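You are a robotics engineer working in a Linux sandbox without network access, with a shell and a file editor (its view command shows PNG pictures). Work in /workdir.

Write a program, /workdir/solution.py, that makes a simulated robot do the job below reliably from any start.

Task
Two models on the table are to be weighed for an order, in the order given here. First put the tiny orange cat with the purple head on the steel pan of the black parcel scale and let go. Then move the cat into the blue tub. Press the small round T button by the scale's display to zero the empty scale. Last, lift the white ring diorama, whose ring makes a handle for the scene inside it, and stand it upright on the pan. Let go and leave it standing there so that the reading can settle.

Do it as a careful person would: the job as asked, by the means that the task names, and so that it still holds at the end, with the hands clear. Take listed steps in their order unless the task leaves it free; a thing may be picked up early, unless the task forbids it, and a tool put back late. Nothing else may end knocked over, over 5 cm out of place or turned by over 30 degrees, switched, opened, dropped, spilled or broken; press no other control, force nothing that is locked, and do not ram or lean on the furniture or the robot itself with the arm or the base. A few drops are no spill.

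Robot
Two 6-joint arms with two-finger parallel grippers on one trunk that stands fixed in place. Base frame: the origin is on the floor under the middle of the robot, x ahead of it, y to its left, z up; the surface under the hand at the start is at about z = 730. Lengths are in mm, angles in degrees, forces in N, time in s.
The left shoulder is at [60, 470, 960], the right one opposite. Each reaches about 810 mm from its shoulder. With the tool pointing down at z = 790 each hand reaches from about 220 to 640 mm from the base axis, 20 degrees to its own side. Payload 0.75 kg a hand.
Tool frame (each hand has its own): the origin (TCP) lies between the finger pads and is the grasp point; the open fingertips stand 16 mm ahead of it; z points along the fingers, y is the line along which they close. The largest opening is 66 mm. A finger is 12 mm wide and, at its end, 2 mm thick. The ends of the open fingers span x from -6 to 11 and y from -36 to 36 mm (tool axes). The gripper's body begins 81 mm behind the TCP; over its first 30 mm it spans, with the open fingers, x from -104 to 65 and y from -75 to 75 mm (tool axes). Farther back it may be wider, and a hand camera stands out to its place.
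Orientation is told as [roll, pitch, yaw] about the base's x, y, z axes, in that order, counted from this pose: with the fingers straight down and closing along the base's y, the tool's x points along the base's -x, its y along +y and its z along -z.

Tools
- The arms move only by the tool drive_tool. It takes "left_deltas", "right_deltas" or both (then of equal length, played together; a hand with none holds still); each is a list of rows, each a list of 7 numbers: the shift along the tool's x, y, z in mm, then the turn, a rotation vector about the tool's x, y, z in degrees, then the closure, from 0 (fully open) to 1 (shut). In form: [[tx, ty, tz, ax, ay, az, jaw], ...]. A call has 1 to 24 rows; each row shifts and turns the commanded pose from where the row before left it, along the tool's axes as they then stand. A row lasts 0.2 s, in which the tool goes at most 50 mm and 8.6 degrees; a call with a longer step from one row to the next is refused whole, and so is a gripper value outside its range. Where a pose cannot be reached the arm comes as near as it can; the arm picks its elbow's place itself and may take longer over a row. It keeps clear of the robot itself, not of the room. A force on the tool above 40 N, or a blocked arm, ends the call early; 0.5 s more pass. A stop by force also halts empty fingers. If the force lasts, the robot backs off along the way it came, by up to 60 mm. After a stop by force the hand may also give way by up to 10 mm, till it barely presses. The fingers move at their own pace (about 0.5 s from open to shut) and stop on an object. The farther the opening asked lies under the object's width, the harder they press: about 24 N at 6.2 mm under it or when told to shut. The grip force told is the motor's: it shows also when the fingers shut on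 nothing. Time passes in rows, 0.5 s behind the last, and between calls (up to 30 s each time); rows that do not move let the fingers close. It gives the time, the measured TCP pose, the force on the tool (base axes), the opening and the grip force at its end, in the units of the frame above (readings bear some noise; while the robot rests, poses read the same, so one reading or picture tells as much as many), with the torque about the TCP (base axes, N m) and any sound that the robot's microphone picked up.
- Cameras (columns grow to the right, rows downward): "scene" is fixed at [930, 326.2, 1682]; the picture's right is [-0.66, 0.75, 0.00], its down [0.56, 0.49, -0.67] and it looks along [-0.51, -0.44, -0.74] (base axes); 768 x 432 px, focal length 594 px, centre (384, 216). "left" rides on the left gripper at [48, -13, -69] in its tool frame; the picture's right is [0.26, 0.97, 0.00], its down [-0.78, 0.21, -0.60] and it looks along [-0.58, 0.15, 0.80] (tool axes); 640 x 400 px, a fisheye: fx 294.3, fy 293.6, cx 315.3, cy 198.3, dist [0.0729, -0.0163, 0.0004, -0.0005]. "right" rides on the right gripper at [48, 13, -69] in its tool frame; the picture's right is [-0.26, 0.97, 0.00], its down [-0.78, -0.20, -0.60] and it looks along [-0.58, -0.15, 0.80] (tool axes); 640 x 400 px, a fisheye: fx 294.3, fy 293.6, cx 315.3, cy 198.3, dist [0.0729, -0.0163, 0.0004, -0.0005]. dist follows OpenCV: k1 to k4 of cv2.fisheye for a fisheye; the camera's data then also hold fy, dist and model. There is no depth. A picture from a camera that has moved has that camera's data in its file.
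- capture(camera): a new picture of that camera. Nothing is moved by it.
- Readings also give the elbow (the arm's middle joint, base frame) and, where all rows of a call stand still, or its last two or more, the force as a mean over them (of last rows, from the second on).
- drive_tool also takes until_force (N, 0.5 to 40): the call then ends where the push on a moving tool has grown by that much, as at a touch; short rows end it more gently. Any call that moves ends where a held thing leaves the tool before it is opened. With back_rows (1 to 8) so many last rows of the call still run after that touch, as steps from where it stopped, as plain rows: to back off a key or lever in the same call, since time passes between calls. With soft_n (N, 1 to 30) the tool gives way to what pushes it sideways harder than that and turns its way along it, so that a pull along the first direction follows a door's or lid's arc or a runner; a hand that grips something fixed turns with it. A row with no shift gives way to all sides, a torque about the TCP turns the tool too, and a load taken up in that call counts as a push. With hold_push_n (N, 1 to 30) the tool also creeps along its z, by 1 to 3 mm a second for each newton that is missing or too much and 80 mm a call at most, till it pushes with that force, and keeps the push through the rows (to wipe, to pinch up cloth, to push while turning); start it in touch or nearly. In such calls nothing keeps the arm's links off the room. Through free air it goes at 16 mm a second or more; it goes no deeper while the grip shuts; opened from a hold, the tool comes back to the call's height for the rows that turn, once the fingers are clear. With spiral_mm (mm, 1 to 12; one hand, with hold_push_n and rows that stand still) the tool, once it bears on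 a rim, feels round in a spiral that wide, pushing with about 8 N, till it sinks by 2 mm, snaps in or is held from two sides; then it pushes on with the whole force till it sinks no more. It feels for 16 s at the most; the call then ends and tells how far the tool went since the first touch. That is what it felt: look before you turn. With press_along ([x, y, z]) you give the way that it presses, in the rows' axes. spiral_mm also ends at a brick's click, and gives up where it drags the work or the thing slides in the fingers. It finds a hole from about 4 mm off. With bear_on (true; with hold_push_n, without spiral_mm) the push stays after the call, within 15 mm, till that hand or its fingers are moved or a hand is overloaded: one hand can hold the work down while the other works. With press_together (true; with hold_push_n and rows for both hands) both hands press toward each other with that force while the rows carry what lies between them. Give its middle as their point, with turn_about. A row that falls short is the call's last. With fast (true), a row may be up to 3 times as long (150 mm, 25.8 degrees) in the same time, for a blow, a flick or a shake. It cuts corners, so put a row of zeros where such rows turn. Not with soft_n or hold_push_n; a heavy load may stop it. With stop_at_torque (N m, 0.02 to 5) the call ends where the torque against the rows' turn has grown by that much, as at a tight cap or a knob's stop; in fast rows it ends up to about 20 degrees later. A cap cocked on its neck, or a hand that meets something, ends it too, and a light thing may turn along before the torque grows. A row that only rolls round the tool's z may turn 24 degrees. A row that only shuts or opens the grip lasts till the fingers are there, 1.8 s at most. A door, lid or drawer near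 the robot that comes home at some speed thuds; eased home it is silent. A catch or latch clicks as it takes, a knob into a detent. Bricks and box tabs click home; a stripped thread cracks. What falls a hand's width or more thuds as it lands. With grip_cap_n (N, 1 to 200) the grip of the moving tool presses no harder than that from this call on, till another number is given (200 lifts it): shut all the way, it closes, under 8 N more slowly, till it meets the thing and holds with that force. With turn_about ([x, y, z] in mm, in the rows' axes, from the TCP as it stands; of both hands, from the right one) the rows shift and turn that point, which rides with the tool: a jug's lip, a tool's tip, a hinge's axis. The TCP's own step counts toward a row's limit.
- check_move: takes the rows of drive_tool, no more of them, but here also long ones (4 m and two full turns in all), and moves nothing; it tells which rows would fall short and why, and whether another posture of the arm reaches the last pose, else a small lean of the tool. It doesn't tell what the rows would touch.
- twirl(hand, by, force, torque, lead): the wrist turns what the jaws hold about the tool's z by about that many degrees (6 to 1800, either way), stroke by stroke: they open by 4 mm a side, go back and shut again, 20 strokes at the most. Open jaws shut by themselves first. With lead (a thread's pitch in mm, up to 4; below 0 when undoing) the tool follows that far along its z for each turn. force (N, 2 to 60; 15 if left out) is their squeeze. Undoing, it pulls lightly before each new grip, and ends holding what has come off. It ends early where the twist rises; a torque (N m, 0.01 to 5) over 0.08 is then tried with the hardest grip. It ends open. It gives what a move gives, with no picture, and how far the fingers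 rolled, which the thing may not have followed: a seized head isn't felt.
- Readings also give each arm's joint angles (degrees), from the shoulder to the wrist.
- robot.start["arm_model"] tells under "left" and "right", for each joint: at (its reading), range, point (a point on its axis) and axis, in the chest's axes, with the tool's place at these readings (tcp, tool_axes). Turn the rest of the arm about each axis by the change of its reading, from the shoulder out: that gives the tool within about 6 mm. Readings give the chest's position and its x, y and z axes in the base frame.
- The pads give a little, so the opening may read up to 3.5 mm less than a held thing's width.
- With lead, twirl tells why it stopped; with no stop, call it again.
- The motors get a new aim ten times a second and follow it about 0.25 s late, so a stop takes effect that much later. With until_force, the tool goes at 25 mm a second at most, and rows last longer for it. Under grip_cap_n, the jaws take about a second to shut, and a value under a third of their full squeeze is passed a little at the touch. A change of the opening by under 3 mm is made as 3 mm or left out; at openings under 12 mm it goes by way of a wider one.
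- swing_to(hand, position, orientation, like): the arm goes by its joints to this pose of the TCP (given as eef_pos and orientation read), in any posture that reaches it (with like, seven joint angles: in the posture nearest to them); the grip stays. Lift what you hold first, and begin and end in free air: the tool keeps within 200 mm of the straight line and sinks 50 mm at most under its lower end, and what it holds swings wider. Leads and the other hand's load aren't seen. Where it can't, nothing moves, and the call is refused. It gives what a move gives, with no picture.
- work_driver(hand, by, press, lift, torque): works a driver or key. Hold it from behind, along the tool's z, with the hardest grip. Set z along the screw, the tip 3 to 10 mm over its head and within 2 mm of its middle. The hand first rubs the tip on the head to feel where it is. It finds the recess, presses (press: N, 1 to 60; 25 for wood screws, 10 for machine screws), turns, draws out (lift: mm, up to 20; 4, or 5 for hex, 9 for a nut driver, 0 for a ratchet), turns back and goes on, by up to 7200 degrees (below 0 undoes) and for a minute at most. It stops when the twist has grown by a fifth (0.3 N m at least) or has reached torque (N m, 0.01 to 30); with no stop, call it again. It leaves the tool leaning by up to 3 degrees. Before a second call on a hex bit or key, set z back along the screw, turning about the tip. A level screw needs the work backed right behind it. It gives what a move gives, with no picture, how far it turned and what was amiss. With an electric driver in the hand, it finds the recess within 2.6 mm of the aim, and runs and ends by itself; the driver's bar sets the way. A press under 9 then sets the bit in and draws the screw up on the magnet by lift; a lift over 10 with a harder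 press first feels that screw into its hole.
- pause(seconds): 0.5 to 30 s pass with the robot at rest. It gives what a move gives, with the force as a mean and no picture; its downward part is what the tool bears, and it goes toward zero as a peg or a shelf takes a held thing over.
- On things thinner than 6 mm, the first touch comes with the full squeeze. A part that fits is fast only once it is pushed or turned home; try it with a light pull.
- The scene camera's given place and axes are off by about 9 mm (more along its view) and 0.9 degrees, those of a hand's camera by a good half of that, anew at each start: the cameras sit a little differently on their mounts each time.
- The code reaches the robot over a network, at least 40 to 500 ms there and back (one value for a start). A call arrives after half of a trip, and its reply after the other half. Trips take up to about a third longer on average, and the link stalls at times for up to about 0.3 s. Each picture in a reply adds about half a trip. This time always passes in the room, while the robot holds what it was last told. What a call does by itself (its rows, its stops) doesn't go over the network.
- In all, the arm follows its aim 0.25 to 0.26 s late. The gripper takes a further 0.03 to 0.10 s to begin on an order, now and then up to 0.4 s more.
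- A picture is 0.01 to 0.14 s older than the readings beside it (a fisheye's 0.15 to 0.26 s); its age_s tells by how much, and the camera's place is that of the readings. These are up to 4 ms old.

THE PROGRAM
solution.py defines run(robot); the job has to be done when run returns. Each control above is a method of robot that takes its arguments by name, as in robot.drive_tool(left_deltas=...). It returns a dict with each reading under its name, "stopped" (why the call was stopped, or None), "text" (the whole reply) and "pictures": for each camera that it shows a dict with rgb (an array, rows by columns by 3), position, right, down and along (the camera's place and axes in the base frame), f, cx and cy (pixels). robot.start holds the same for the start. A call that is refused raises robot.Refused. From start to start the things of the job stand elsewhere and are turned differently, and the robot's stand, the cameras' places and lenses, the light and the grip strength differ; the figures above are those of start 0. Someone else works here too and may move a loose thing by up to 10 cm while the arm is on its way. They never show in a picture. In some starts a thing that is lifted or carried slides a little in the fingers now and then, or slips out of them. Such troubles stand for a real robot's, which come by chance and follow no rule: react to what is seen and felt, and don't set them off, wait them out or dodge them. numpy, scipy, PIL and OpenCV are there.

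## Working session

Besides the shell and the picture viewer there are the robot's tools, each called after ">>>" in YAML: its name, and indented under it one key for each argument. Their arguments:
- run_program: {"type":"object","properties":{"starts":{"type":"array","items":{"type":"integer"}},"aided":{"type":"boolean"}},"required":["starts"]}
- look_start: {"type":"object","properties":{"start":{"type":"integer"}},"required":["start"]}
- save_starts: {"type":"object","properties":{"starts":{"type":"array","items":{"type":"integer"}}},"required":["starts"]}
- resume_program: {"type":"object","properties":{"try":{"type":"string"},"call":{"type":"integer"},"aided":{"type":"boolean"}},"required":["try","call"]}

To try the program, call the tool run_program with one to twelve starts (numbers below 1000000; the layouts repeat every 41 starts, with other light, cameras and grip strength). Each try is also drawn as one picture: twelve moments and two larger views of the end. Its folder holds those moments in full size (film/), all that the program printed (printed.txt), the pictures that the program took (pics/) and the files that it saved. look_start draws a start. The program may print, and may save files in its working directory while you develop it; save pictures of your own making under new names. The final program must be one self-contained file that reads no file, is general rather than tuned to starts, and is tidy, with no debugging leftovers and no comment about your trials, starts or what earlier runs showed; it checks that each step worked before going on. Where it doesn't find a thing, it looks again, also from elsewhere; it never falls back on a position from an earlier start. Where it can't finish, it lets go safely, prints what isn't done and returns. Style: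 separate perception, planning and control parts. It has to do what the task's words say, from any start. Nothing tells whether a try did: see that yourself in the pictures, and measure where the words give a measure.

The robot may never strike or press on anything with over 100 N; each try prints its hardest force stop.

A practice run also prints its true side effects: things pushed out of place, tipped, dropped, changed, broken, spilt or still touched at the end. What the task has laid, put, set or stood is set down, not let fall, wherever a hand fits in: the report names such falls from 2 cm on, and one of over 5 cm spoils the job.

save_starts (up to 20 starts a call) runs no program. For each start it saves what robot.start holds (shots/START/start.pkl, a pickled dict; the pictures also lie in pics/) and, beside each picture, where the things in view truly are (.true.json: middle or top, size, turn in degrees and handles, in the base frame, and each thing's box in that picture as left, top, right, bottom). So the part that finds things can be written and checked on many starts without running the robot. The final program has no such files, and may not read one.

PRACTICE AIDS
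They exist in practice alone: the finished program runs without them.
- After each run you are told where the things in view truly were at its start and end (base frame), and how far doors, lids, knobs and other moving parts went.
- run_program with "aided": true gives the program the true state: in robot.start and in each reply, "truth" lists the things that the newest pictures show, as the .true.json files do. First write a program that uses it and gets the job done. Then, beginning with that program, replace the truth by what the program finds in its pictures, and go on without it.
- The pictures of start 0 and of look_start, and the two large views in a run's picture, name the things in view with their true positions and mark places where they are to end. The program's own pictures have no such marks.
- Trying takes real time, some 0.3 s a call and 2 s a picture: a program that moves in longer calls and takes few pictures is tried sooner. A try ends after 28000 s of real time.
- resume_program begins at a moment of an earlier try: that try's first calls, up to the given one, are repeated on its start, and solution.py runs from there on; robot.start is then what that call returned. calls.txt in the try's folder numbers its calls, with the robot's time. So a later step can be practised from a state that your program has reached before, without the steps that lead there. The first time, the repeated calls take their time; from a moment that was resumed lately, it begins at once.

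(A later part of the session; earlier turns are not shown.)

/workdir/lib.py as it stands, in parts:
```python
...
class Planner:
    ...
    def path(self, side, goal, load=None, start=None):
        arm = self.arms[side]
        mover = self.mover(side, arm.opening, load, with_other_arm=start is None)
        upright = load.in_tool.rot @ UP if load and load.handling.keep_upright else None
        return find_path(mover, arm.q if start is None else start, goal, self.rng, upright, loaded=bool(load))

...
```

>>> run_program:
  starts: [184,185,186,187,188,189,190,191,192,193,194,195]

```text
start 184: the program ran to its end; ended at 401 s after 180 calls; force stops 0; side effects: none; picture: runs/028_start184/film.png
truly, at the start (base frame, mm): model cat middle [270.0, 2.0, 750.0], turned 101.0 degrees; parcel scale pan top [388.0, -220.0, 748.0], turned -90.0 degrees; sorting tub middle [731.0, -304.0, 770.0], turned -136.0 degrees; parcel scale tare button middle [284.0, -275.0, 749.0], slid to -0.0 (shut 0.0, open 2.0); ring diorama middle [489.0, -36.0, 829.0], turned -141.0 degrees; parcel scale middle [370.0, -220.0, 739.0], turned -90.0 degrees; model mushroom middle [415.0, 123.0, 761.0], turned -105.0 degrees; model turtle middle [336.0, 142.0, 738.0], turned -121.0 degrees; model penguin middle [335.0, 200.0, 747.0], turned -144.0 degrees; model frog middle [400.0, 190.0, 745.0], turned -142.0 degrees; model crystal middle [445.0, 229.0, 751.0], turned -139.0 degrees; first jointed lizard sixth link middle [560.0, 102.0, 735.0], turned to -14.0 degrees (shut -30.0, open 30.0); second jointed lizard sixth link middle [595.0, 70.0, 735.0], turned to -14.0 degrees (shut -30.0, open 30.0); first jointed lizard fifth link middle [588.0, 114.0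, 736.0], turned to -22.0 degrees (shut -30.0, open 30.0)
truly, at the end (base frame, mm): model cat middle [731.0, -279.0, 754.0], turned -53.0 degrees; parcel scale pan top [388.0, -220.0, 748.0], turned -90.0 degrees; sorting tub middle [731.0, -304.0, 770.0], turned -136.0 degrees; parcel scale tare button middle [284.0, -275.0, 749.0], slid to -0.0 (shut 0.0, open 2.0); ring diorama middle [387.0, -218.0, 847.0], turned 110.0 degrees; parcel scale middle [370.0, -220.0, 739.0], turned -90.0 degrees; model crystal middle [445.0, 229.0, 751.0], turned -139.0 degrees; model penguin middle [335.0, 200.0, 747.0], turned -144.0 degrees; model frog middle [400.0, 190.0, 745.0], turned -142.0 degrees; model turtle middle [336.0, 142.0, 738.0], turned -121.0 degrees; model mushroom middle [415.0, 123.0, 761.0], turned -105.0 degrees
truly, parts that move: parcel scale tare button slides from 0 (shut) to 2 (open) mm: -0 at the start, -0 to 2 on the way, -0 at the end; first jointed lizard sixth link turns from -30 (shut) to 30 (open) degrees: -14 at the start, -14 to -14 on the way, -14 at the end; second jointed lizard sixth link turns from -30 (shut) to 30 (open) degrees: -14 at the start, -14 to -14 on the way, -14 at the end; first jointed lizard fifth link turns from -30 (shut) to 30 (open) degrees: -22 at the start, -22 to -22 on the way, -22 at the end; first jointed lizard second link turns from -30 (shut) to 30 (open) degrees: 18 at the start, 18 to 18 on the way, 18 at the end; first jointed lizard third link turns from -30 (shut) to 30 (open) degrees: 8 at the start, 8 to 8 on the way, 8 at the end; first jointed lizard fourth link turns from -30 (shut) to 30 (open) degrees: -16 at the start, -16 to -16 on the way, -16 at the end; second jointed lizard fifth link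 turns from -30 (shut) to 30 (open) degrees: -22 at the start, -22 to -22 on the way, -22 at the end

start 185: the program ran to its end; ended at 475 s after 217 calls; force stops 0; side effects: none; picture: runs/028_start185/film.png
truly, at the start (base frame, mm): model cat middle [320.0, 82.0, 750.0], turned -126.0 degrees; parcel scale pan top [388.0, -220.0, 748.0], turned -90.0 degrees; sorting tub middle [650.0, -301.0, 770.0], turned -92.0 degrees; parcel scale tare button middle [284.0, -275.0, 749.0], slid to -0.0 (shut 0.0, open 2.0); ring diorama middle [508.0, 35.0, 829.0], turned -7.0 degrees; model mushroom middle [415.0, 123.0, 761.0], turned -105.0 degrees; model turtle middle [336.0, 142.0, 738.0], turned -121.0 degrees; model penguin middle [335.0, 200.0, 747.0], turned -144.0 degrees; model frog middle [400.0, 190.0, 745.0], turned -142.0 degrees; model crystal middle [445.0, 229.0, 751.0], turned -139.0 degrees; first jointed lizard sixth link middle [560.0, 102.0, 735.0], turned to -14.0 degrees (shut -30.0, open 30.0); parcel scale middle [370.0, -220.0, 739.0], turned -90.0 degrees; first jointed lizard fifth link middle [588.0, 114.0, 736.0], turned to -22.0 degrees (shut -30.0, open 30.0); second jointed lizard sixth link middle [595.0, 70.0, 735.0], turned to -14.0 degrees (shut -30.0, open 30.0); first jointed lizard fourth link middle [610.0, 133.0, 736.0], turned to -16.0 degrees (shut -30.0, open 30.0); first jointed lizard third link middle [624.0, 158.0, 737.0], turned to 8.0 degrees (shut -30.0, open 30.0)
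truly, at the end (base frame, mm): model cat middle [625.0, -283.0, 754.0], turned 111.0 degrees; sorting tub middle [651.0, -301.0, 770.0], turned -92.0 degrees; parcel scale tare button middle [284.0, -275.0, 749.0], slid to -0.0 (shut 0.0, open 2.0); ring diorama middle [391.0, -218.0, 847.0], turned -121.0 degrees; model crystal middle [445.0, 229.0, 751.0], turned -139.0 degrees; parcel scale middle [370.0, -220.0, 739.0], turned -90.0 degrees; model penguin middle [335.0, 200.0, 747.0], turned -144.0 degrees; model frog middle [400.0, 190.0, 745.0], turned -142.0 degrees; model turtle middle [336.0, 142.0, 738.0], turned -121.0 degrees; model mushroom middle [415.0, 123.0, 761.0], turned -105.0 degrees
truly, parts that move: parcel scale tare button slides from 0 (shut) to 2 (open) mm: -0 at the start, -0 to 2 on the way, -0 at the end; first jointed lizard sixth link turns from -30 (shut) to 30 (open) degrees: -14 at the start, -14 to -14 on the way, -14 at the end; first jointed lizard fifth link turns from -30 (shut) to 30 (open) degrees: -22 at the start, -22 to -22 on the way, -22 at the end; second jointed lizard sixth link turns from -30 (shut) to 30 (open) degrees: -14 at the start, -14 to -14 on the way, -14 at the end; first jointed lizard fourth link turns from -30 (shut) to 30 (open) degrees: -16 at the start, -16 to -16 on the way, -16 at the end; first jointed lizard third link turns from -30 (shut) to 30 (open) degrees: 8 at the start, 8 to 8 on the way, 8 at the end; first jointed lizard second link turns from -30 (shut) to 30 (open) degrees: 18 at the start, 18 to 18 on the way, 18 at the end; first jointed lizard first link turns from -30 (shut) to 30 (open) degrees: 14 at the start, 14 to 14 on the way, 14 at the end

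start 186: the program ran to its end; ended at 634 s after 234 calls; force stops 0; side effects: none; picture: runs/028_start186/film.png
truly, at the start (base frame, mm): model cat middle [319.0, 135.0, 750.0], turned -118.0 degrees; parcel scale pan top [438.0, -220.0, 748.0], turned -90.0 degrees; sorting tub middle [736.0, -299.0, 770.0], turned 38.0 degrees; parcel scale tare button middle [334.0, -275.0, 749.0], slid to -0.0 (shut 0.0, open 2.0); ring diorama middle [492.0, -34.0, 829.0], turned -43.0 degrees; model turtle middle [386.0, 142.0, 738.0], turned -121.0 degrees; model mushroom middle [465.0, 123.0, 761.0], turned -105.0 degrees; model penguin middle [385.0, 200.0, 747.0], turned -144.0 degrees; model frog middle [450.0, 190.0, 745.0], turned -142.0 degrees; parcel scale middle [420.0, -220.0, 739.0], turned -90.0 degrees; model crystal middle [495.0, 229.0, 751.0], turned -139.0 degrees
truly, at the end (base frame, mm): model cat middle [701.0, -275.0, 754.0], turned -33.0 degrees; parcel scale pan top [438.0, -220.0, 748.0], turned -90.0 degrees; sorting tub middle [736.0, -299.0, 770.0], turned 38.0 degrees; parcel scale tare button middle [334.0, -275.0, 749.0], slid to -0.0 (shut 0.0, open 2.0); ring diorama middle [439.0, -220.0, 847.0], turned -130.0 degrees; parcel scale middle [420.0, -220.0, 739.0], turned -90.0 degrees; model penguin middle [385.0, 200.0, 747.0], turned -144.0 degrees; model crystal middle [495.0, 229.0, 751.0], turned -139.0 degrees; model frog middle [450.0, 190.0, 745.0], turned -142.0 degrees; model turtle middle [386.0, 142.0, 738.0], turned -121.0 degrees; model mushroom middle [465.0, 123.0, 761.0], turned -105.0 degrees
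truly, parts that move: parcel scale tare button slides from 0 (shut) to 2 (open) mm: -0 at the start, -0 to 2 on the way, -0 at the end; first jointed lizard sixth link turns from -30 (shut) to 30 (open) degrees: -14 at the start, -14 to -14 on the way, -14 at the end; second jointed lizard sixth link turns from -30 (shut) to 30 (open) degrees: -14 at the start, -14 to -14 on the way, -14 at the end; second jointed lizard fifth link turns from -30 (shut) to 30 (open) degrees: -22 at the start, -22 to -22 on the way, -22 at the end; second jointed lizard fourth link turns from -30 (shut) to 30 (open) degrees: -16 at the start, -16 to -16 on the way, -16 at the end; first jointed lizard fifth link turns from -30 (shut) to 30 (open) degrees: -22 at the start, -22 to -22 on the way, -22 at the end; first jointed lizard fourth link turns from -30 (shut) to 30 (open) degrees: -16 at the start, -16 to -16 on the way, -16 at the end; first jointed lizard third link turns from -30 (shut) to 30 (open) degrees: 8 at the start, 8 to 8 on the way, 8 at the end

start 187: the program ran to its end; ended at 449 s after 175 calls; force stops 0; side effects: none; picture: runs/028_start187/film.png
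truly, at the start (base frame, mm): model cat middle [314.0, 153.0, 750.0], turned -146.0 degrees; parcel scale pan top [438.0, -170.0, 748.0], turned -90.0 degrees; sorting tub middle [684.0, -208.0, 770.0], turned 175.0 degrees; parcel scale tare button middle [334.0, -225.0, 749.0], slid to -0.0 (shut 0.0, open 2.0); ring diorama middle [572.0, 68.0, 829.0], turned 108.0 degrees; model mushroom middle [465.0, 173.0, 761.0], turned -105.0 degrees; model turtle middle [386.0, 192.0, 738.0], turned -121.0 degrees; model penguin middle [385.0, 250.0, 747.0], turned -144.0 degrees; model frog middle [450.0, 240.0, 745.0], turned -142.0 degrees; parcel scale middle [420.0, -170.0, 739.0], turned -90.0 degrees; model crystal middle [495.0, 279.0, 751.0], turned -139.0 degrees; first jointed lizard sixth link middle [610.0, 152.0, 735.0], turned to -14.0 degrees (shut -30.0, open 30.0); second jointed lizard sixth link middle [645.0, 120.0, 735.0], turned to -14.0 degrees (shut -30.0, open 30.0); first jointed lizard fifth link middle [638.0, 164.0, 736.0], turned to -22.0 degrees (shut -30.0, open 30.0); second jointed lizard fifth link middle [672.0, 121.0, 735.0], turned to -22.0 degrees (shut -30.0, open 30.0); first jointed lizard fourth link middle [660.0, 183.0, 736.0], turned to -16.0 degrees (shut -30.0, open 30.0)
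truly, at the end (base frame, mm): model cat middle [657.0, -248.0, 754.0], turned 143.0 degrees; parcel scale pan top [438.0, -170.0, 748.0], turned -90.0 degrees; sorting tub middle [684.0, -208.0, 770.0], turned 175.0 degrees; parcel scale tare button middle [334.0, -225.0, 749.0], slid to -0.0 (shut 0.0, open 2.0); ring diorama middle [431.0, -163.0, 847.0], turned 110.0 degrees; model penguin middle [385.0, 250.0, 747.0], turned -144.0 degrees; model crystal middle [495.0, 279.0, 751.0], turned -139.0 degrees; model frog middle [450.0, 240.0, 745.0], turned -142.0 degrees; model turtle middle [386.0, 192.0, 738.0], turned -121.0 degrees; model mushroom middle [465.0, 173.0, 761.0], turned -105.0 degrees; parcel scale middle [420.0, -170.0, 739.0], turned -90.0 degrees
truly, parts that move: parcel scale tare button slides from 0 (shut) to 2 (open) mm: -0 at the start, -0 to 2 on the way, -0 at the end; first jointed lizard sixth link turns from -30 (shut) to 30 (open) degrees: -14 at the start, -14 to -14 on the way, -14 at the end; second jointed lizard sixth link turns from -30 (shut) to 30 (open) degrees: -14 at the start, -14 to -14 on the way, -14 at the end; first jointed lizard fifth link turns from -30 (shut) to 30 (open) degrees: -22 at the start, -22 to -22 on the way, -22 at the end; second jointed lizard fifth link turns from -30 (shut) to 30 (open) degrees: -22 at the start, -22 to -22 on the way, -22 at the end; first jointed lizard fourth link turns from -30 (shut) to 30 (open) degrees: -16 at the start, -16 to -16 on the way, -16 at the end; first jointed lizard third link turns from -30 (shut) to 30 (open) degrees: 8 at the start, 8 to 8 on the way, 8 at the end; first jointed lizard second link turns from -30 (shut) to 30 (open) degrees: 18 at the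 start, 18 to 18 on the way, 18 at the end
Trying again: the cat is not where it was

start 188: the program ran to its end; ended at 606 s after 216 calls; force stops 0; side effects: none; picture: runs/028_start188/film.png
truly, at the start (base frame, mm): model cat middle [435.0, 114.0, 750.0], turned 77.0 degrees; parcel scale pan top [438.0, -170.0, 748.0], turned -90.0 degrees; sorting tub middle [734.0, -226.0, 770.0], turned -42.0 degrees; parcel scale tare button middle [334.0, -225.0, 749.0], slid to -0.0 (shut 0.0, open 2.0); ring diorama middle [511.0, 23.0, 829.0], turned -9.0 degrees; model mushroom middle [465.0, 173.0, 761.0], turned -105.0 degrees; model turtle middle [386.0, 192.0, 738.0], turned -121.0 degrees; model penguin middle [385.0, 250.0, 747.0], turned -144.0 degrees; model frog middle [450.0, 240.0, 745.0], turned -142.0 degrees; parcel scale middle [420.0, -170.0, 739.0], turned -90.0 degrees; model crystal middle [495.0, 279.0, 751.0], turned -139.0 degrees; first jointed lizard sixth link middle [610.0, 152.0, 735.0], turned to -14.0 degrees (shut -30.0, open 30.0); second jointed lizard sixth link middle [645.0, 120.0, 735.0], turned to -14.0 degrees (shut -30.0, open 30.0); first jointed lizard fifth link middle [638.0, 164.0, 736.0], turned to -22.0 degrees (shut -30.0, open 30.0); second jointed lizard fifth link middle [672.0, 121.0, 735.0], turned to -22.0 degrees (shut -30.0, open 30.0); first jointed lizard fourth link middle [660.0, 183.0, 736.0], turned to -16.0 degrees (shut -30.0, open 30.0)
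truly, at the end (base frame, mm): model cat middle [724.0, -242.0, 754.0], turned 7.0 degrees; parcel scale pan top [438.0, -170.0, 748.0], turned -90.0 degrees; sorting tub middle [734.0, -226.0, 770.0], turned -43.0 degrees; parcel scale tare button middle [334.0, -225.0, 749.0], slid to -0.0 (shut 0.0, open 2.0); ring diorama middle [445.0, -165.0, 847.0], turned -50.0 degrees; model penguin middle [385.0, 250.0, 747.0], turned -144.0 degrees; model crystal middle [495.0, 279.0, 751.0], turned -139.0 degrees; model frog middle [450.0, 240.0, 745.0], turned -142.0 degrees; model turtle middle [386.0, 192.0, 738.0], turned -121.0 degrees; model mushroom middle [465.0, 173.0, 761.0], turned -105.0 degrees; parcel scale middle [420.0, -170.0, 739.0], turned -90.0 degrees
truly, parts that move: parcel scale tare button slides from 0 (shut) to 2 (open) mm: -0 at the start, -0 to 2 on the way, -0 at the end; first jointed lizard sixth link turns from -30 (shut) to 30 (open) degrees: -14 at the start, -14 to -14 on the way, -14 at the end; second jointed lizard sixth link turns from -30 (shut) to 30 (open) degrees: -14 at the start, -14 to -14 on the way, -14 at the end; first jointed lizard fifth link turns from -30 (shut) to 30 (open) degrees: -22 at the start, -22 to -22 on the way, -22 at the end; second jointed lizard fifth link turns from -30 (shut) to 30 (open) degrees: -22 at the start, -22 to -22 on the way, -22 at the end; first jointed lizard fourth link turns from -30 (shut) to 30 (open) degrees: -16 at the start, -16 to -16 on the way, -16 at the end; first jointed lizard third link turns from -30 (shut) to 30 (open) degrees: 8 at the start, 8 to 8 on the way, 8 at the end; first jointed lizard second link turns from -30 (shut) to 30 (open) degrees: 18 at the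 start, 18 to 18 on the way, 18 at the end

start 189: the program ran to its end; ended at 514 s after 186 calls; force stops 0; side effects: none; picture: runs/028_start189/film.png
truly, at the start (base frame, mm): model cat middle [327.0, 39.0, 750.0], turned -109.0 degrees; parcel scale pan top [438.0, -170.0, 748.0], turned -90.0 degrees; sorting tub middle [705.0, -230.0, 770.0], turned 54.0 degrees; parcel scale tare button middle [334.0, -225.0, 749.0], slid to -0.0 (shut 0.0, open 2.0); ring diorama middle [507.0, 15.0, 829.0], turned 22.0 degrees; model turtle middle [386.0, 192.0, 738.0], turned -121.0 degrees; model mushroom middle [465.0, 173.0, 761.0], turned -105.0 degrees; parcel scale middle [420.0, -170.0, 739.0], turned -90.0 degrees; model penguin middle [385.0, 250.0, 747.0], turned -144.0 degrees; model frog middle [450.0, 240.0, 745.0], turned -142.0 degrees; model crystal middle [495.0, 279.0, 751.0], turned -139.0 degrees
truly, at the end (base frame, mm): model cat middle [692.0, -203.0, 754.0], turned 110.0 degrees; parcel scale pan top [438.0, -170.0, 748.0], turned -90.0 degrees; sorting tub middle [705.0, -230.0, 770.0], turned 54.0 degrees; parcel scale tare button middle [334.0, -225.0, 749.0], slid to -0.0 (shut 0.0, open 2.0); ring diorama middle [440.0, -167.0, 847.0], turned -60.0 degrees; model penguin middle [385.0, 250.0, 747.0], turned -144.0 degrees; model crystal middle [495.0, 279.0, 751.0], turned -139.0 degrees; model frog middle [450.0, 240.0, 745.0], turned -142.0 degrees; model turtle middle [386.0, 192.0, 738.0], turned -121.0 degrees; model mushroom middle [465.0, 173.0, 761.0], turned -105.0 degrees; parcel scale middle [420.0, -170.0, 739.0], turned -90.0 degrees
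truly, parts that move: parcel scale tare button slides from 0 (shut) to 2 (open) mm: -0 at the start, -0 to 2 on the way, -0 at the end; first jointed lizard sixth link turns from -30 (shut) to 30 (open) degrees: -14 at the start, -14 to -14 on the way, -14 at the end; first jointed lizard fifth link turns from -30 (shut) to 30 (open) degrees: -22 at the start, -22 to -22 on the way, -22 at the end; second jointed lizard sixth link turns from -30 (shut) to 30 (open) degrees: -14 at the start, -14 to -14 on the way, -14 at the end; second jointed lizard fifth link turns from -30 (shut) to 30 (open) degrees: -22 at the start, -22 to -22 on the way, -22 at the end; second jointed lizard fourth link turns from -30 (shut) to 30 (open) degrees: -16 at the start, -16 to -16 on the way, -16 at the end; first jointed lizard fourth link turns from -30 (shut) to 30 (open) degrees: -16 at the start, -16 to -16 on the way, -16 at the end; first jointed lizard third link turns from -30 (shut) to 30 (open) degrees: 8 at the start, 8 to 8 on the way, 8 at the end

start 190: the program ran to its end; ended at 513 s after 197 calls; force stops 0; side effects: none; picture: runs/028_start190/film.png
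truly, at the start (base frame, mm): model cat middle [274.0, 179.0, 750.0], turned -83.0 degrees; parcel scale pan top [388.0, -170.0, 748.0], turned -90.0 degrees; sorting tub middle [733.0, -249.0, 770.0], turned 135.0 degrees; parcel scale tare button middle [284.0, -225.0, 749.0], slid to -0.0 (shut 0.0, open 2.0); ring diorama middle [510.0, 21.0, 829.0], turned 171.0 degrees; model mushroom middle [415.0, 173.0, 761.0], turned -105.0 degrees; model turtle middle [336.0, 192.0, 738.0], turned -121.0 degrees; model frog middle [400.0, 240.0, 745.0], turned -142.0 degrees; parcel scale middle [370.0, -170.0, 739.0], turned -90.0 degrees; model penguin middle [335.0, 250.0, 747.0], turned -144.0 degrees; first jointed lizard sixth link middle [560.0, 152.0, 735.0], turned to -14.0 degrees (shut -30.0, open 30.0); model crystal middle [445.0, 279.0, 751.0], turned -139.0 degrees; second jointed lizard sixth link middle [595.0, 120.0, 735.0], turned to -14.0 degrees (shut -30.0, open 30.0); first jointed lizard fifth link middle [588.0, 164.0, 736.0], turned to -22.0 degrees (shut -30.0, open 30.0); second jointed lizard fifth link middle [622.0, 121.0, 735.0], turned to -22.0 degrees (shut -30.0, open 30.0); first jointed lizard fourth link middle [610.0, 183.0, 736.0], turned to -16.0 degrees (shut -30.0, open 30.0)
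truly, at the end (base frame, mm): model cat middle [685.0, -270.0, 754.0], turned -122.0 degrees; parcel scale pan top [388.0, -170.0, 748.0], turned -90.0 degrees; sorting tub middle [734.0, -249.0, 770.0], turned 135.0 degrees; parcel scale tare button middle [284.0, -225.0, 749.0], slid to -0.0 (shut 0.0, open 2.0); ring diorama middle [387.0, -172.0, 847.0], turned 119.0 degrees; model crystal middle [445.0, 279.0, 751.0], turned -139.0 degrees; model penguin middle [335.0, 250.0, 747.0], turned -144.0 degrees; model frog middle [400.0, 240.0, 745.0], turned -142.0 degrees; model turtle middle [336.0, 192.0, 738.0], turned -121.0 degrees; model mushroom middle [415.0, 173.0, 761.0], turned -105.0 degrees; parcel scale middle [370.0, -170.0, 739.0], turned -90.0 degrees
truly, parts that move: parcel scale tare button slides from 0 (shut) to 2 (open) mm: -0 at the start, -0 to 2 on the way, -0 at the end; first jointed lizard sixth link turns from -30 (shut) to 30 (open) degrees: -14 at the start, -14 to -14 on the way, -14 at the end; second jointed lizard sixth link turns from -30 (shut) to 30 (open) degrees: -14 at the start, -14 to -14 on the way, -14 at the end; first jointed lizard fifth link turns from -30 (shut) to 30 (open) degrees: -22 at the start, -22 to -22 on the way, -22 at the end; second jointed lizard fifth link turns from -30 (shut) to 30 (open) degrees: -22 at the start, -22 to -22 on the way, -22 at the end; first jointed lizard fourth link turns from -30 (shut) to 30 (open) degrees: -16 at the start, -16 to -16 on the way, -16 at the end; first jointed lizard second link turns from -30 (shut) to 30 (open) degrees: 18 at the start, 18 to 18 on the way, 18 at the end; first jointed lizard third link turns from -30 (shut) to 30 (open) degrees: 8 at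 the start, 8 to 8 on the way, 8 at the end

start 191: the program ran to its end; ended at 452 s after 177 calls; force stops 0; side effects: none; picture: runs/028_start191/film.png
truly, at the start (base frame, mm): model cat middle [411.0, 94.0, 750.0], turned -177.0 degrees; parcel scale pan top [438.0, -170.0, 748.0], turned -90.0 degrees; sorting tub middle [708.0, -244.0, 770.0], turned 121.0 degrees; parcel scale tare button middle [334.0, -225.0, 749.0], slid to -0.0 (shut 0.0, open 2.0); ring diorama middle [535.0, 4.0, 829.0], turned -169.0 degrees; parcel scale middle [420.0, -170.0, 739.0], turned -90.0 degrees; model mushroom middle [465.0, 173.0, 761.0], turned -105.0 degrees; model turtle middle [386.0, 192.0, 738.0], turned -121.0 degrees; model penguin middle [385.0, 250.0, 747.0], turned -144.0 degrees; model frog middle [450.0, 240.0, 745.0], turned -142.0 degrees
truly, at the end (base frame, mm): model cat middle [695.0, -275.0, 754.0], turned -61.0 degrees; parcel scale pan top [438.0, -170.0, 748.0], turned -90.0 degrees; sorting tub middle [709.0, -244.0, 770.0], turned 121.0 degrees; parcel scale tare button middle [334.0, -225.0, 749.0], slid to -0.0 (shut 0.0, open 2.0); ring diorama middle [436.0, -172.0, 847.0], turned 121.0 degrees; model penguin middle [385.0, 250.0, 747.0], turned -144.0 degrees; model crystal middle [495.0, 279.0, 751.0], turned -139.0 degrees; model frog middle [450.0, 240.0, 745.0], turned -142.0 degrees; model turtle middle [386.0, 192.0, 738.0], turned -121.0 degrees; model mushroom middle [465.0, 173.0, 761.0], turned -105.0 degrees; parcel scale middle [420.0, -170.0, 739.0], turned -90.0 degrees
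truly, parts that move: parcel scale tare button slides from 0 (shut) to 2 (open) mm: -0 at the start, -0 to 2 on the way, -0 at the end; first jointed lizard sixth link turns from -30 (shut) to 30 (open) degrees: -14 at the start, -14 to -14 on the way, -14 at the end; first jointed lizard fifth link turns from -30 (shut) to 30 (open) degrees: -22 at the start, -22 to -22 on the way, -22 at the end; second jointed lizard sixth link turns from -30 (shut) to 30 (open) degrees: -14 at the start, -14 to -14 on the way, -14 at the end; second jointed lizard fifth link turns from -30 (shut) to 30 (open) degrees: -22 at the start, -22 to -22 on the way, -22 at the end; second jointed lizard fourth link turns from -30 (shut) to 30 (open) degrees: -16 at the start, -16 to -16 on the way, -16 at the end; first jointed lizard fourth link turns from -30 (shut) to 30 (open) degrees: -16 at the start, -16 to -16 on the way, -16 at the end; first jointed lizard third link turns from -30 (shut) to 30 (open) degrees: 8 at the start, 8 to 8 on the way, 8 at the end
Trying again: the tub is not where it was

start 192: the program ran to its end; ended at 428 s after 186 calls; force stops 0; side effects: none; picture: runs/028_start192/film.png
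truly, at the start (base frame, mm): model cat middle [326.0, 154.0, 750.0], turned -175.0 degrees; parcel scale pan top [438.0, -170.0, 748.0], turned -90.0 degrees; sorting tub middle [676.0, -191.0, 770.0], turned -93.0 degrees; parcel scale tare button middle [334.0, -225.0, 749.0], slid to -0.0 (shut 0.0, open 2.0); ring diorama middle [560.0, 22.0, 829.0], turned -34.0 degrees; parcel scale middle [420.0, -170.0, 739.0], turned -90.0 degrees; model turtle middle [386.0, 192.0, 738.0], turned -121.0 degrees; model mushroom middle [465.0, 173.0, 761.0], turned -105.0 degrees; model penguin middle [385.0, 250.0, 747.0], turned -144.0 degrees; model frog middle [450.0, 240.0, 745.0], turned -142.0 degrees; model crystal middle [495.0, 279.0, 751.0], turned -139.0 degrees
truly, at the end (base frame, mm): model cat middle [676.0, -157.0, 754.0], turned -30.0 degrees; parcel scale pan top [438.0, -170.0, 748.0], turned -90.0 degrees; sorting tub middle [676.0, -191.0, 770.0], turned -93.0 degrees; parcel scale tare button middle [334.0, -225.0, 749.0], slid to -0.0 (shut 0.0, open 2.0); ring diorama middle [435.0, -163.0, 847.0], turned -70.0 degrees; model penguin middle [385.0, 250.0, 747.0], turned -144.0 degrees; model crystal middle [495.0, 279.0, 751.0], turned -139.0 degrees; model frog middle [450.0, 240.0, 745.0], turned -142.0 degrees; model turtle middle [386.0, 192.0, 738.0], turned -121.0 degrees; model mushroom middle [465.0, 173.0, 761.0], turned -105.0 degrees; parcel scale middle [420.0, -170.0, 739.0], turned -90.0 degrees
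truly, parts that move: parcel scale tare button slides from 0 (shut) to 2 (open) mm: -0 at the start, -0 to 2 on the way, -0 at the end; second jointed lizard sixth link turns from -30 (shut) to 30 (open) degrees: -14 at the start, -14 to -14 on the way, -14 at the end; first jointed lizard sixth link turns from -30 (shut) to 30 (open) degrees: -14 at the start, -14 to -14 on the way, -14 at the end; second jointed lizard fifth link turns from -30 (shut) to 30 (open) degrees: -22 at the start, -22 to -22 on the way, -22 at the end; first jointed lizard fifth link turns from -30 (shut) to 30 (open) degrees: -22 at the start, -22 to -22 on the way, -22 at the end; first jointed lizard fourth link turns from -30 (shut) to 30 (open) degrees: -16 at the start, -16 to -16 on the way, -16 at the end; first jointed lizard third link turns from -30 (shut) to 30 (open) degrees: 8 at the start, 8 to 8 on the way, 8 at the end; first jointed lizard second link turns from -30 (shut) to 30 (open) degrees: 18 at the start, 18 to 18 on the way, 18 at the end

start 193: the program ran to its end; ended at 447 s after 172 calls; force stops 0; side effects: none; picture: runs/028_start193/film.png
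truly, at the start (base frame, mm): model cat middle [397.0, 51.0, 750.0], turned -44.0 degrees; parcel scale pan top [438.0, -170.0, 748.0], turned -90.0 degrees; sorting tub middle [717.0, -256.0, 770.0], turned 124.0 degrees; parcel scale tare button middle [334.0, -225.0, 749.0], slid to -0.0 (shut 0.0, open 2.0); ring diorama middle [554.0, 41.0, 829.0], turned 156.0 degrees; model turtle middle [386.0, 192.0, 738.0], turned -121.0 degrees; model mushroom middle [465.0, 173.0, 761.0], turned -105.0 degrees; parcel scale middle [420.0, -170.0, 739.0], turned -90.0 degrees; model penguin middle [385.0, 250.0, 747.0], turned -144.0 degrees; model frog middle [450.0, 240.0, 745.0], turned -142.0 degrees; model crystal middle [495.0, 279.0, 751.0], turned -139.0 degrees
truly, at the end (base frame, mm): model cat middle [662.0, -268.0, 754.0], turned -168.0 degrees; parcel scale pan top [438.0, -170.0, 748.0], turned -90.0 degrees; sorting tub middle [717.0, -256.0, 770.0], turned 124.0 degrees; parcel scale tare button middle [334.0, -225.0, 749.0], slid to -0.0 (shut 0.0, open 2.0); ring diorama middle [430.0, -168.0, 847.0], turned 109.0 degrees; model penguin middle [385.0, 250.0, 747.0], turned -144.0 degrees; model frog middle [450.0, 240.0, 745.0], turned -142.0 degrees; model turtle middle [386.0, 192.0, 738.0], turned -121.0 degrees; model mushroom middle [465.0, 173.0, 761.0], turned -105.0 degrees; parcel scale middle [420.0, -170.0, 739.0], turned -90.0 degrees
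truly, parts that move: parcel scale tare button slides from 0 (shut) to 2 (open) mm: -0 at the start, -0 to 2 on the way, -0 at the end; first jointed lizard sixth link turns from -30 (shut) to 30 (open) degrees: -14 at the start, -14 to -14 on the way, -14 at the end; first jointed lizard fifth link turns from -30 (shut) to 30 (open) degrees: -22 at the start, -22 to -22 on the way, -22 at the end; second jointed lizard fifth link turns from -30 (shut) to 30 (open) degrees: -22 at the start, -22 to -22 on the way, -22 at the end; second jointed lizard fourth link turns from -30 (shut) to 30 (open) degrees: -16 at the start, -16 to -16 on the way, -16 at the end; first jointed lizard fourth link turns from -30 (shut) to 30 (open) degrees: -16 at the start, -16 to -16 on the way, -16 at the end; first jointed lizard third link turns from -30 (shut) to 30 (open) degrees: 8 at the start, 8 to 8 on the way, 8 at the end; first jointed lizard second link turns from -30 (shut) to 30 (open) degrees: 18 at the start, 18 to 18 on the way, 18 at the end

start 194: the program ran to its end; ended at 414 s after 173 calls; force stops 0; side effects: none; picture: runs/028_start194/film.png
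truly, at the start (base frame, mm): model cat middle [324.0, 115.0, 750.0], turned 143.0 degrees; parcel scale pan top [438.0, -170.0, 748.0], turned -90.0 degrees; sorting tub middle [754.0, -253.0, 770.0], turned -146.0 degrees; parcel scale tare button middle [334.0, -225.0, 749.0], slid to -0.0 (shut 0.0, open 2.0); ring diorama middle [375.0, -16.0, 829.0], turned 2.0 degrees; model turtle middle [386.0, 192.0, 738.0], turned -121.0 degrees; model mushroom middle [465.0, 173.0, 761.0], turned -105.0 degrees; parcel scale middle [420.0, -170.0, 739.0], turned -90.0 degrees; model penguin middle [385.0, 250.0, 747.0], turned -144.0 degrees; model frog middle [450.0, 240.0, 745.0], turned -142.0 degrees; model crystal middle [495.0, 279.0, 751.0], turned -139.0 degrees
truly, at the end (base frame, mm): model cat middle [686.0, -223.0, 754.0], turned -110.0 degrees; parcel scale pan top [438.0, -170.0, 748.0], turned -90.0 degrees; sorting tub middle [754.0, -253.0, 770.0], turned -146.0 degrees; parcel scale tare button middle [334.0, -225.0, 749.0], slid to -0.0 (shut 0.0, open 2.0); ring diorama middle [440.0, -169.0, 847.0], turned -41.0 degrees; model penguin middle [385.0, 250.0, 747.0], turned -144.0 degrees; model crystal middle [495.0, 279.0, 751.0], turned -139.0 degrees; model frog middle [450.0, 240.0, 745.0], turned -142.0 degrees; model turtle middle [386.0, 192.0, 738.0], turned -121.0 degrees; model mushroom middle [465.0, 173.0, 761.0], turned -105.0 degrees; parcel scale middle [420.0, -170.0, 739.0], turned -90.0 degrees
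truly, parts that move: parcel scale tare button slides from 0 (shut) to 2 (open) mm: -0 at the start, -0 to 2 on the way, -0 at the end; first jointed lizard sixth link turns from -30 (shut) to 30 (open) degrees: -14 at the start, -14 to -14 on the way, -14 at the end; first jointed lizard fifth link turns from -30 (shut) to 30 (open) degrees: -22 at the start, -22 to -22 on the way, -22 at the end; first jointed lizard fourth link turns from -30 (shut) to 30 (open) degrees: -16 at the start, -16 to -16 on the way, -16 at the end; first jointed lizard third link turns from -30 (shut) to 30 (open) degrees: 8 at the start, 8 to 8 on the way, 8 at the end; first jointed lizard second link turns from -30 (shut) to 30 (open) degrees: 18 at the start, 18 to 18 on the way, 18 at the end; second jointed lizard sixth link turns from -30 (shut) to 30 (open) degrees: -14 at the start, -14 to -14 on the way, -14 at the end; second jointed lizard fifth link turns from -30 (shut) to 30 (open) degrees: -22 at the start, -22 to -22 on the way, -22 at the end

start 195: the program ran to its end; ended at 454 s after 175 calls; force stops 0; side effects: none; picture: runs/028_start195/film.png
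truly, at the start (base frame, mm): model cat middle [317.0, 222.0, 750.0], turned 134.0 degrees; parcel scale pan top [438.0, -170.0, 748.0], turned -90.0 degrees; sorting tub middle [746.0, -265.0, 770.0], turned -155.0 degrees; parcel scale tare button middle [334.0, -225.0, 749.0], slid to -0.0 (shut 0.0, open 2.0); ring diorama middle [426.0, 35.0, 829.0], turned 151.0 degrees; model mushroom middle [465.0, 173.0, 761.0], turned -105.0 degrees; model turtle middle [386.0, 192.0, 738.0], turned -121.0 degrees; model penguin middle [385.0, 250.0, 747.0], turned -144.0 degrees; model frog middle [450.0, 240.0, 745.0], turned -142.0 degrees; parcel scale middle [420.0, -170.0, 739.0], turned -90.0 degrees; model crystal middle [495.0, 279.0, 751.0], turned -139.0 degrees; first jointed lizard sixth link middle [610.0, 152.0, 735.0], turned to -14.0 degrees (shut -30.0, open 30.0); first jointed lizard fifth link middle [638.0, 164.0, 736.0], turned to -22.0 degrees (shut -30.0, open 30.0); second jointed lizard sixth link middle [645.0, 120.0, 735.0], turned to -14.0 degrees (shut -30.0, open 30.0); first jointed lizard fourth link middle [660.0, 183.0, 736.0], turned to -16.0 degrees (shut -30.0, open 30.0); second jointed lizard fifth link middle [672.0, 121.0, 735.0], turned to -22.0 degrees (shut -30.0, open 30.0)
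truly, at the end (base frame, mm): model cat middle [682.0, -226.0, 754.0], turned -113.0 degrees; parcel scale pan top [438.0, -170.0, 748.0], turned -90.0 degrees; sorting tub middle [746.0, -265.0, 770.0], turned -155.0 degrees; parcel scale tare button middle [334.0, -225.0, 749.0], slid to -0.0 (shut 0.0, open 2.0); ring diorama middle [438.0, -164.0, 847.0], turned 110.0 degrees; model penguin middle [385.0, 250.0, 747.0], turned -144.0 degrees; model crystal middle [495.0, 279.0, 751.0], turned -139.0 degrees; model frog middle [450.0, 240.0, 745.0], turned -142.0 degrees; model turtle middle [386.0, 192.0, 738.0], turned -121.0 degrees; model mushroom middle [465.0, 173.0, 761.0], turned -105.0 degrees; parcel scale middle [420.0, -170.0, 739.0], turned -90.0 degrees
truly, parts that move: parcel scale tare button slides from 0 (shut) to 2 (open) mm: -0 at the start, -0 to 2 on the way, -0 at the end; first jointed lizard sixth link turns from -30 (shut) to 30 (open) degrees: -14 at the start, -14 to -14 on the way, -14 at the end; first jointed lizard fifth link turns from -30 (shut) to 30 (open) degrees: -22 at the start, -22 to -22 on the way, -22 at the end; second jointed lizard sixth link turns from -30 (shut) to 30 (open) degrees: -14 at the start, -14 to -14 on the way, -14 at the end; first jointed lizard fourth link turns from -30 (shut) to 30 (open) degrees: -16 at the start, -16 to -16 on the way, -16 at the end; second jointed lizard fifth link turns from -30 (shut) to 30 (open) degrees: -22 at the start, -22 to -22 on the way, -22 at the end; first jointed lizard third link turns from -30 (shut) to 30 (open) degrees: 8 at the start, 8 to 8 on the way, 8 at the end; first jointed lizard second link turns from -30 (shut) to 30 (open) degrees: 18 at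 the start, 18 to 18 on the way, 18 at the end
```

```bash
cd /workdir && cp solution.py dev/solution_028.py; ls runs/028_start186 runs/028_start186/pics | head -20; head -c 700 runs/028_start186/pics/$(ls runs/028_start186/pics | grep json | sed -n 12p); sed -n 1,8p runs/028_start186/calls.txt | cut -c1-200
```

```text
runs/028_start186:
calls.txt
film
film.png
pics
printed.txt
solution.py

runs/028_start186/pics:
000_left.json
000_left.png
000_right.json
000_right.png
000_scene.json
000_scene.png
010_right.json
010_right.png
014_right.json
014_right.png
018_right.json
{"position": [552.9, 285.6, 1021.9], "right": [0.9207, 0.348, -0.177], "down": [0.274, -0.2533, 0.9277], "along": [0.278, -0.9026, -0.3286], "f": 294.3, "cx": 315.3, "cy": 198.3, "fy": 293.6, "dist": [0.0729, -0.0163, 0.0004, -0.0005], "model": "fisheye", "age_s": 0.217}1 4.9 s swing_to
2 10.6 s drive_tool
3 15.1 s drive_tool
4 16.8 s swing_to
5 22.6 s drive_tool
6 24.3 s drive_tool
7 24.7 s capture
8 31.8 s drive_tool
```

View /workdir/runs/028_start186/film.png

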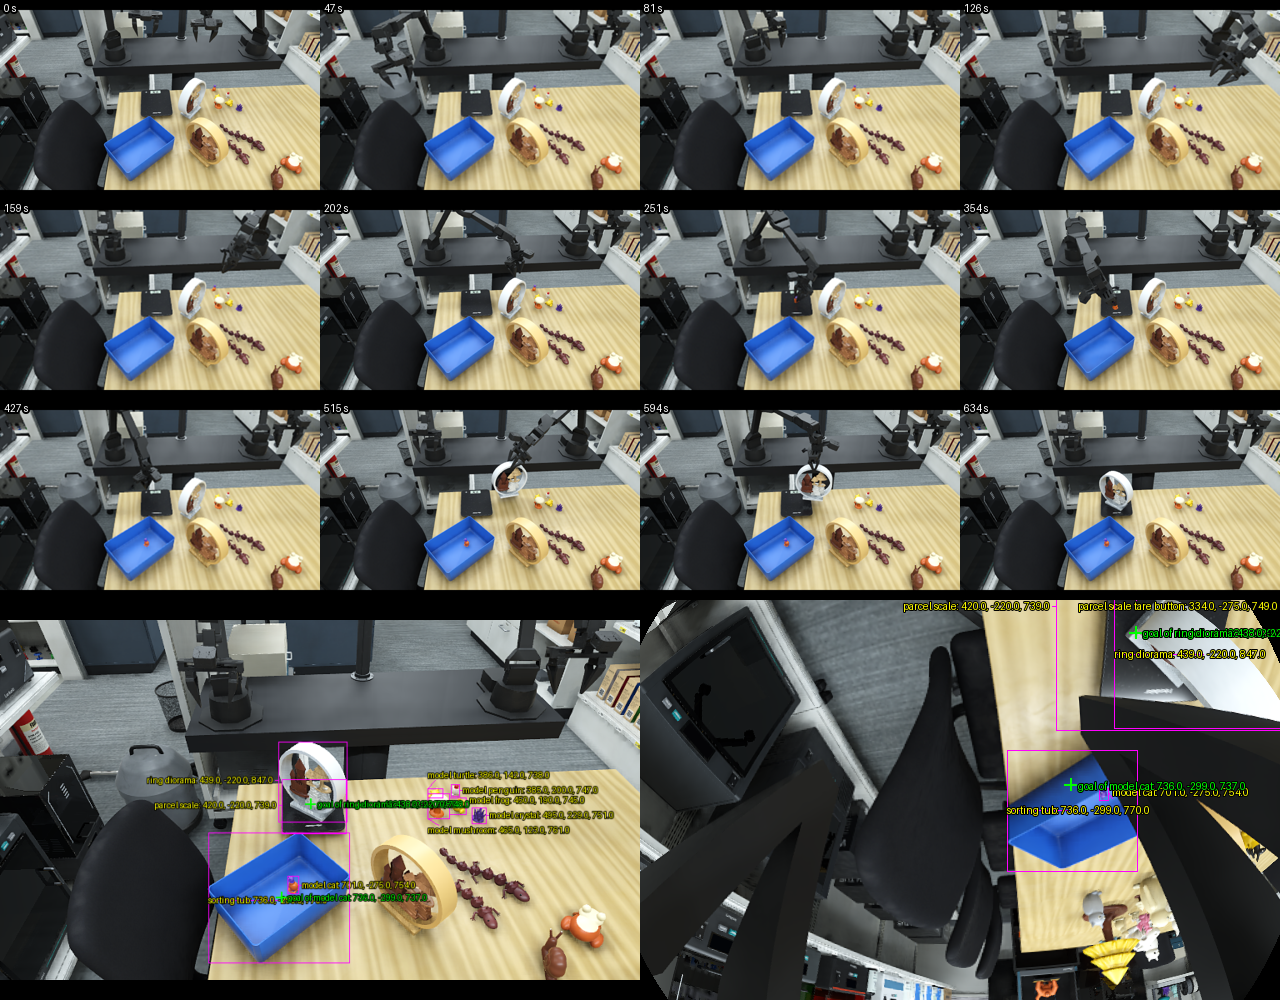

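```bash
cd /workdir && cat > dev/k30.py <<'EOF'
import sys,glob,os,cv2,numpy as np
tiles=[]
for d in sorted(glob.glob('runs/%s_start*'%sys.argv[1])):
    calls=[l.split() for l in open(d+'/calls.txt')]
    first=next(i for i,c in enumerate(calls) if c[3]=='pause')
    n=sum(c[3]=='capture' for c in calls[:first])
    pics=[p for p in sorted(glob.glob(d+'/pics/*.png')) if not os.path.basename(p).startswith('000')]
    im=cv2.resize(cv2.imread(pics[n-1]),(400,250));cv2.putText(im,d[-3:]+' '+calls[first][1],(5,20),0,0.6,(0,255,255),2);tiles.append(im)
while len(tiles)%4: tiles.append(0*tiles[0])
cv2.imwrite('/tmp/m.png',np.vstack([np.hstack(tiles[i:i+4]) for i in range(0,len(tiles),4)]))
EOF
python3 dev/k30.py 028
```

```text
(no output)
```

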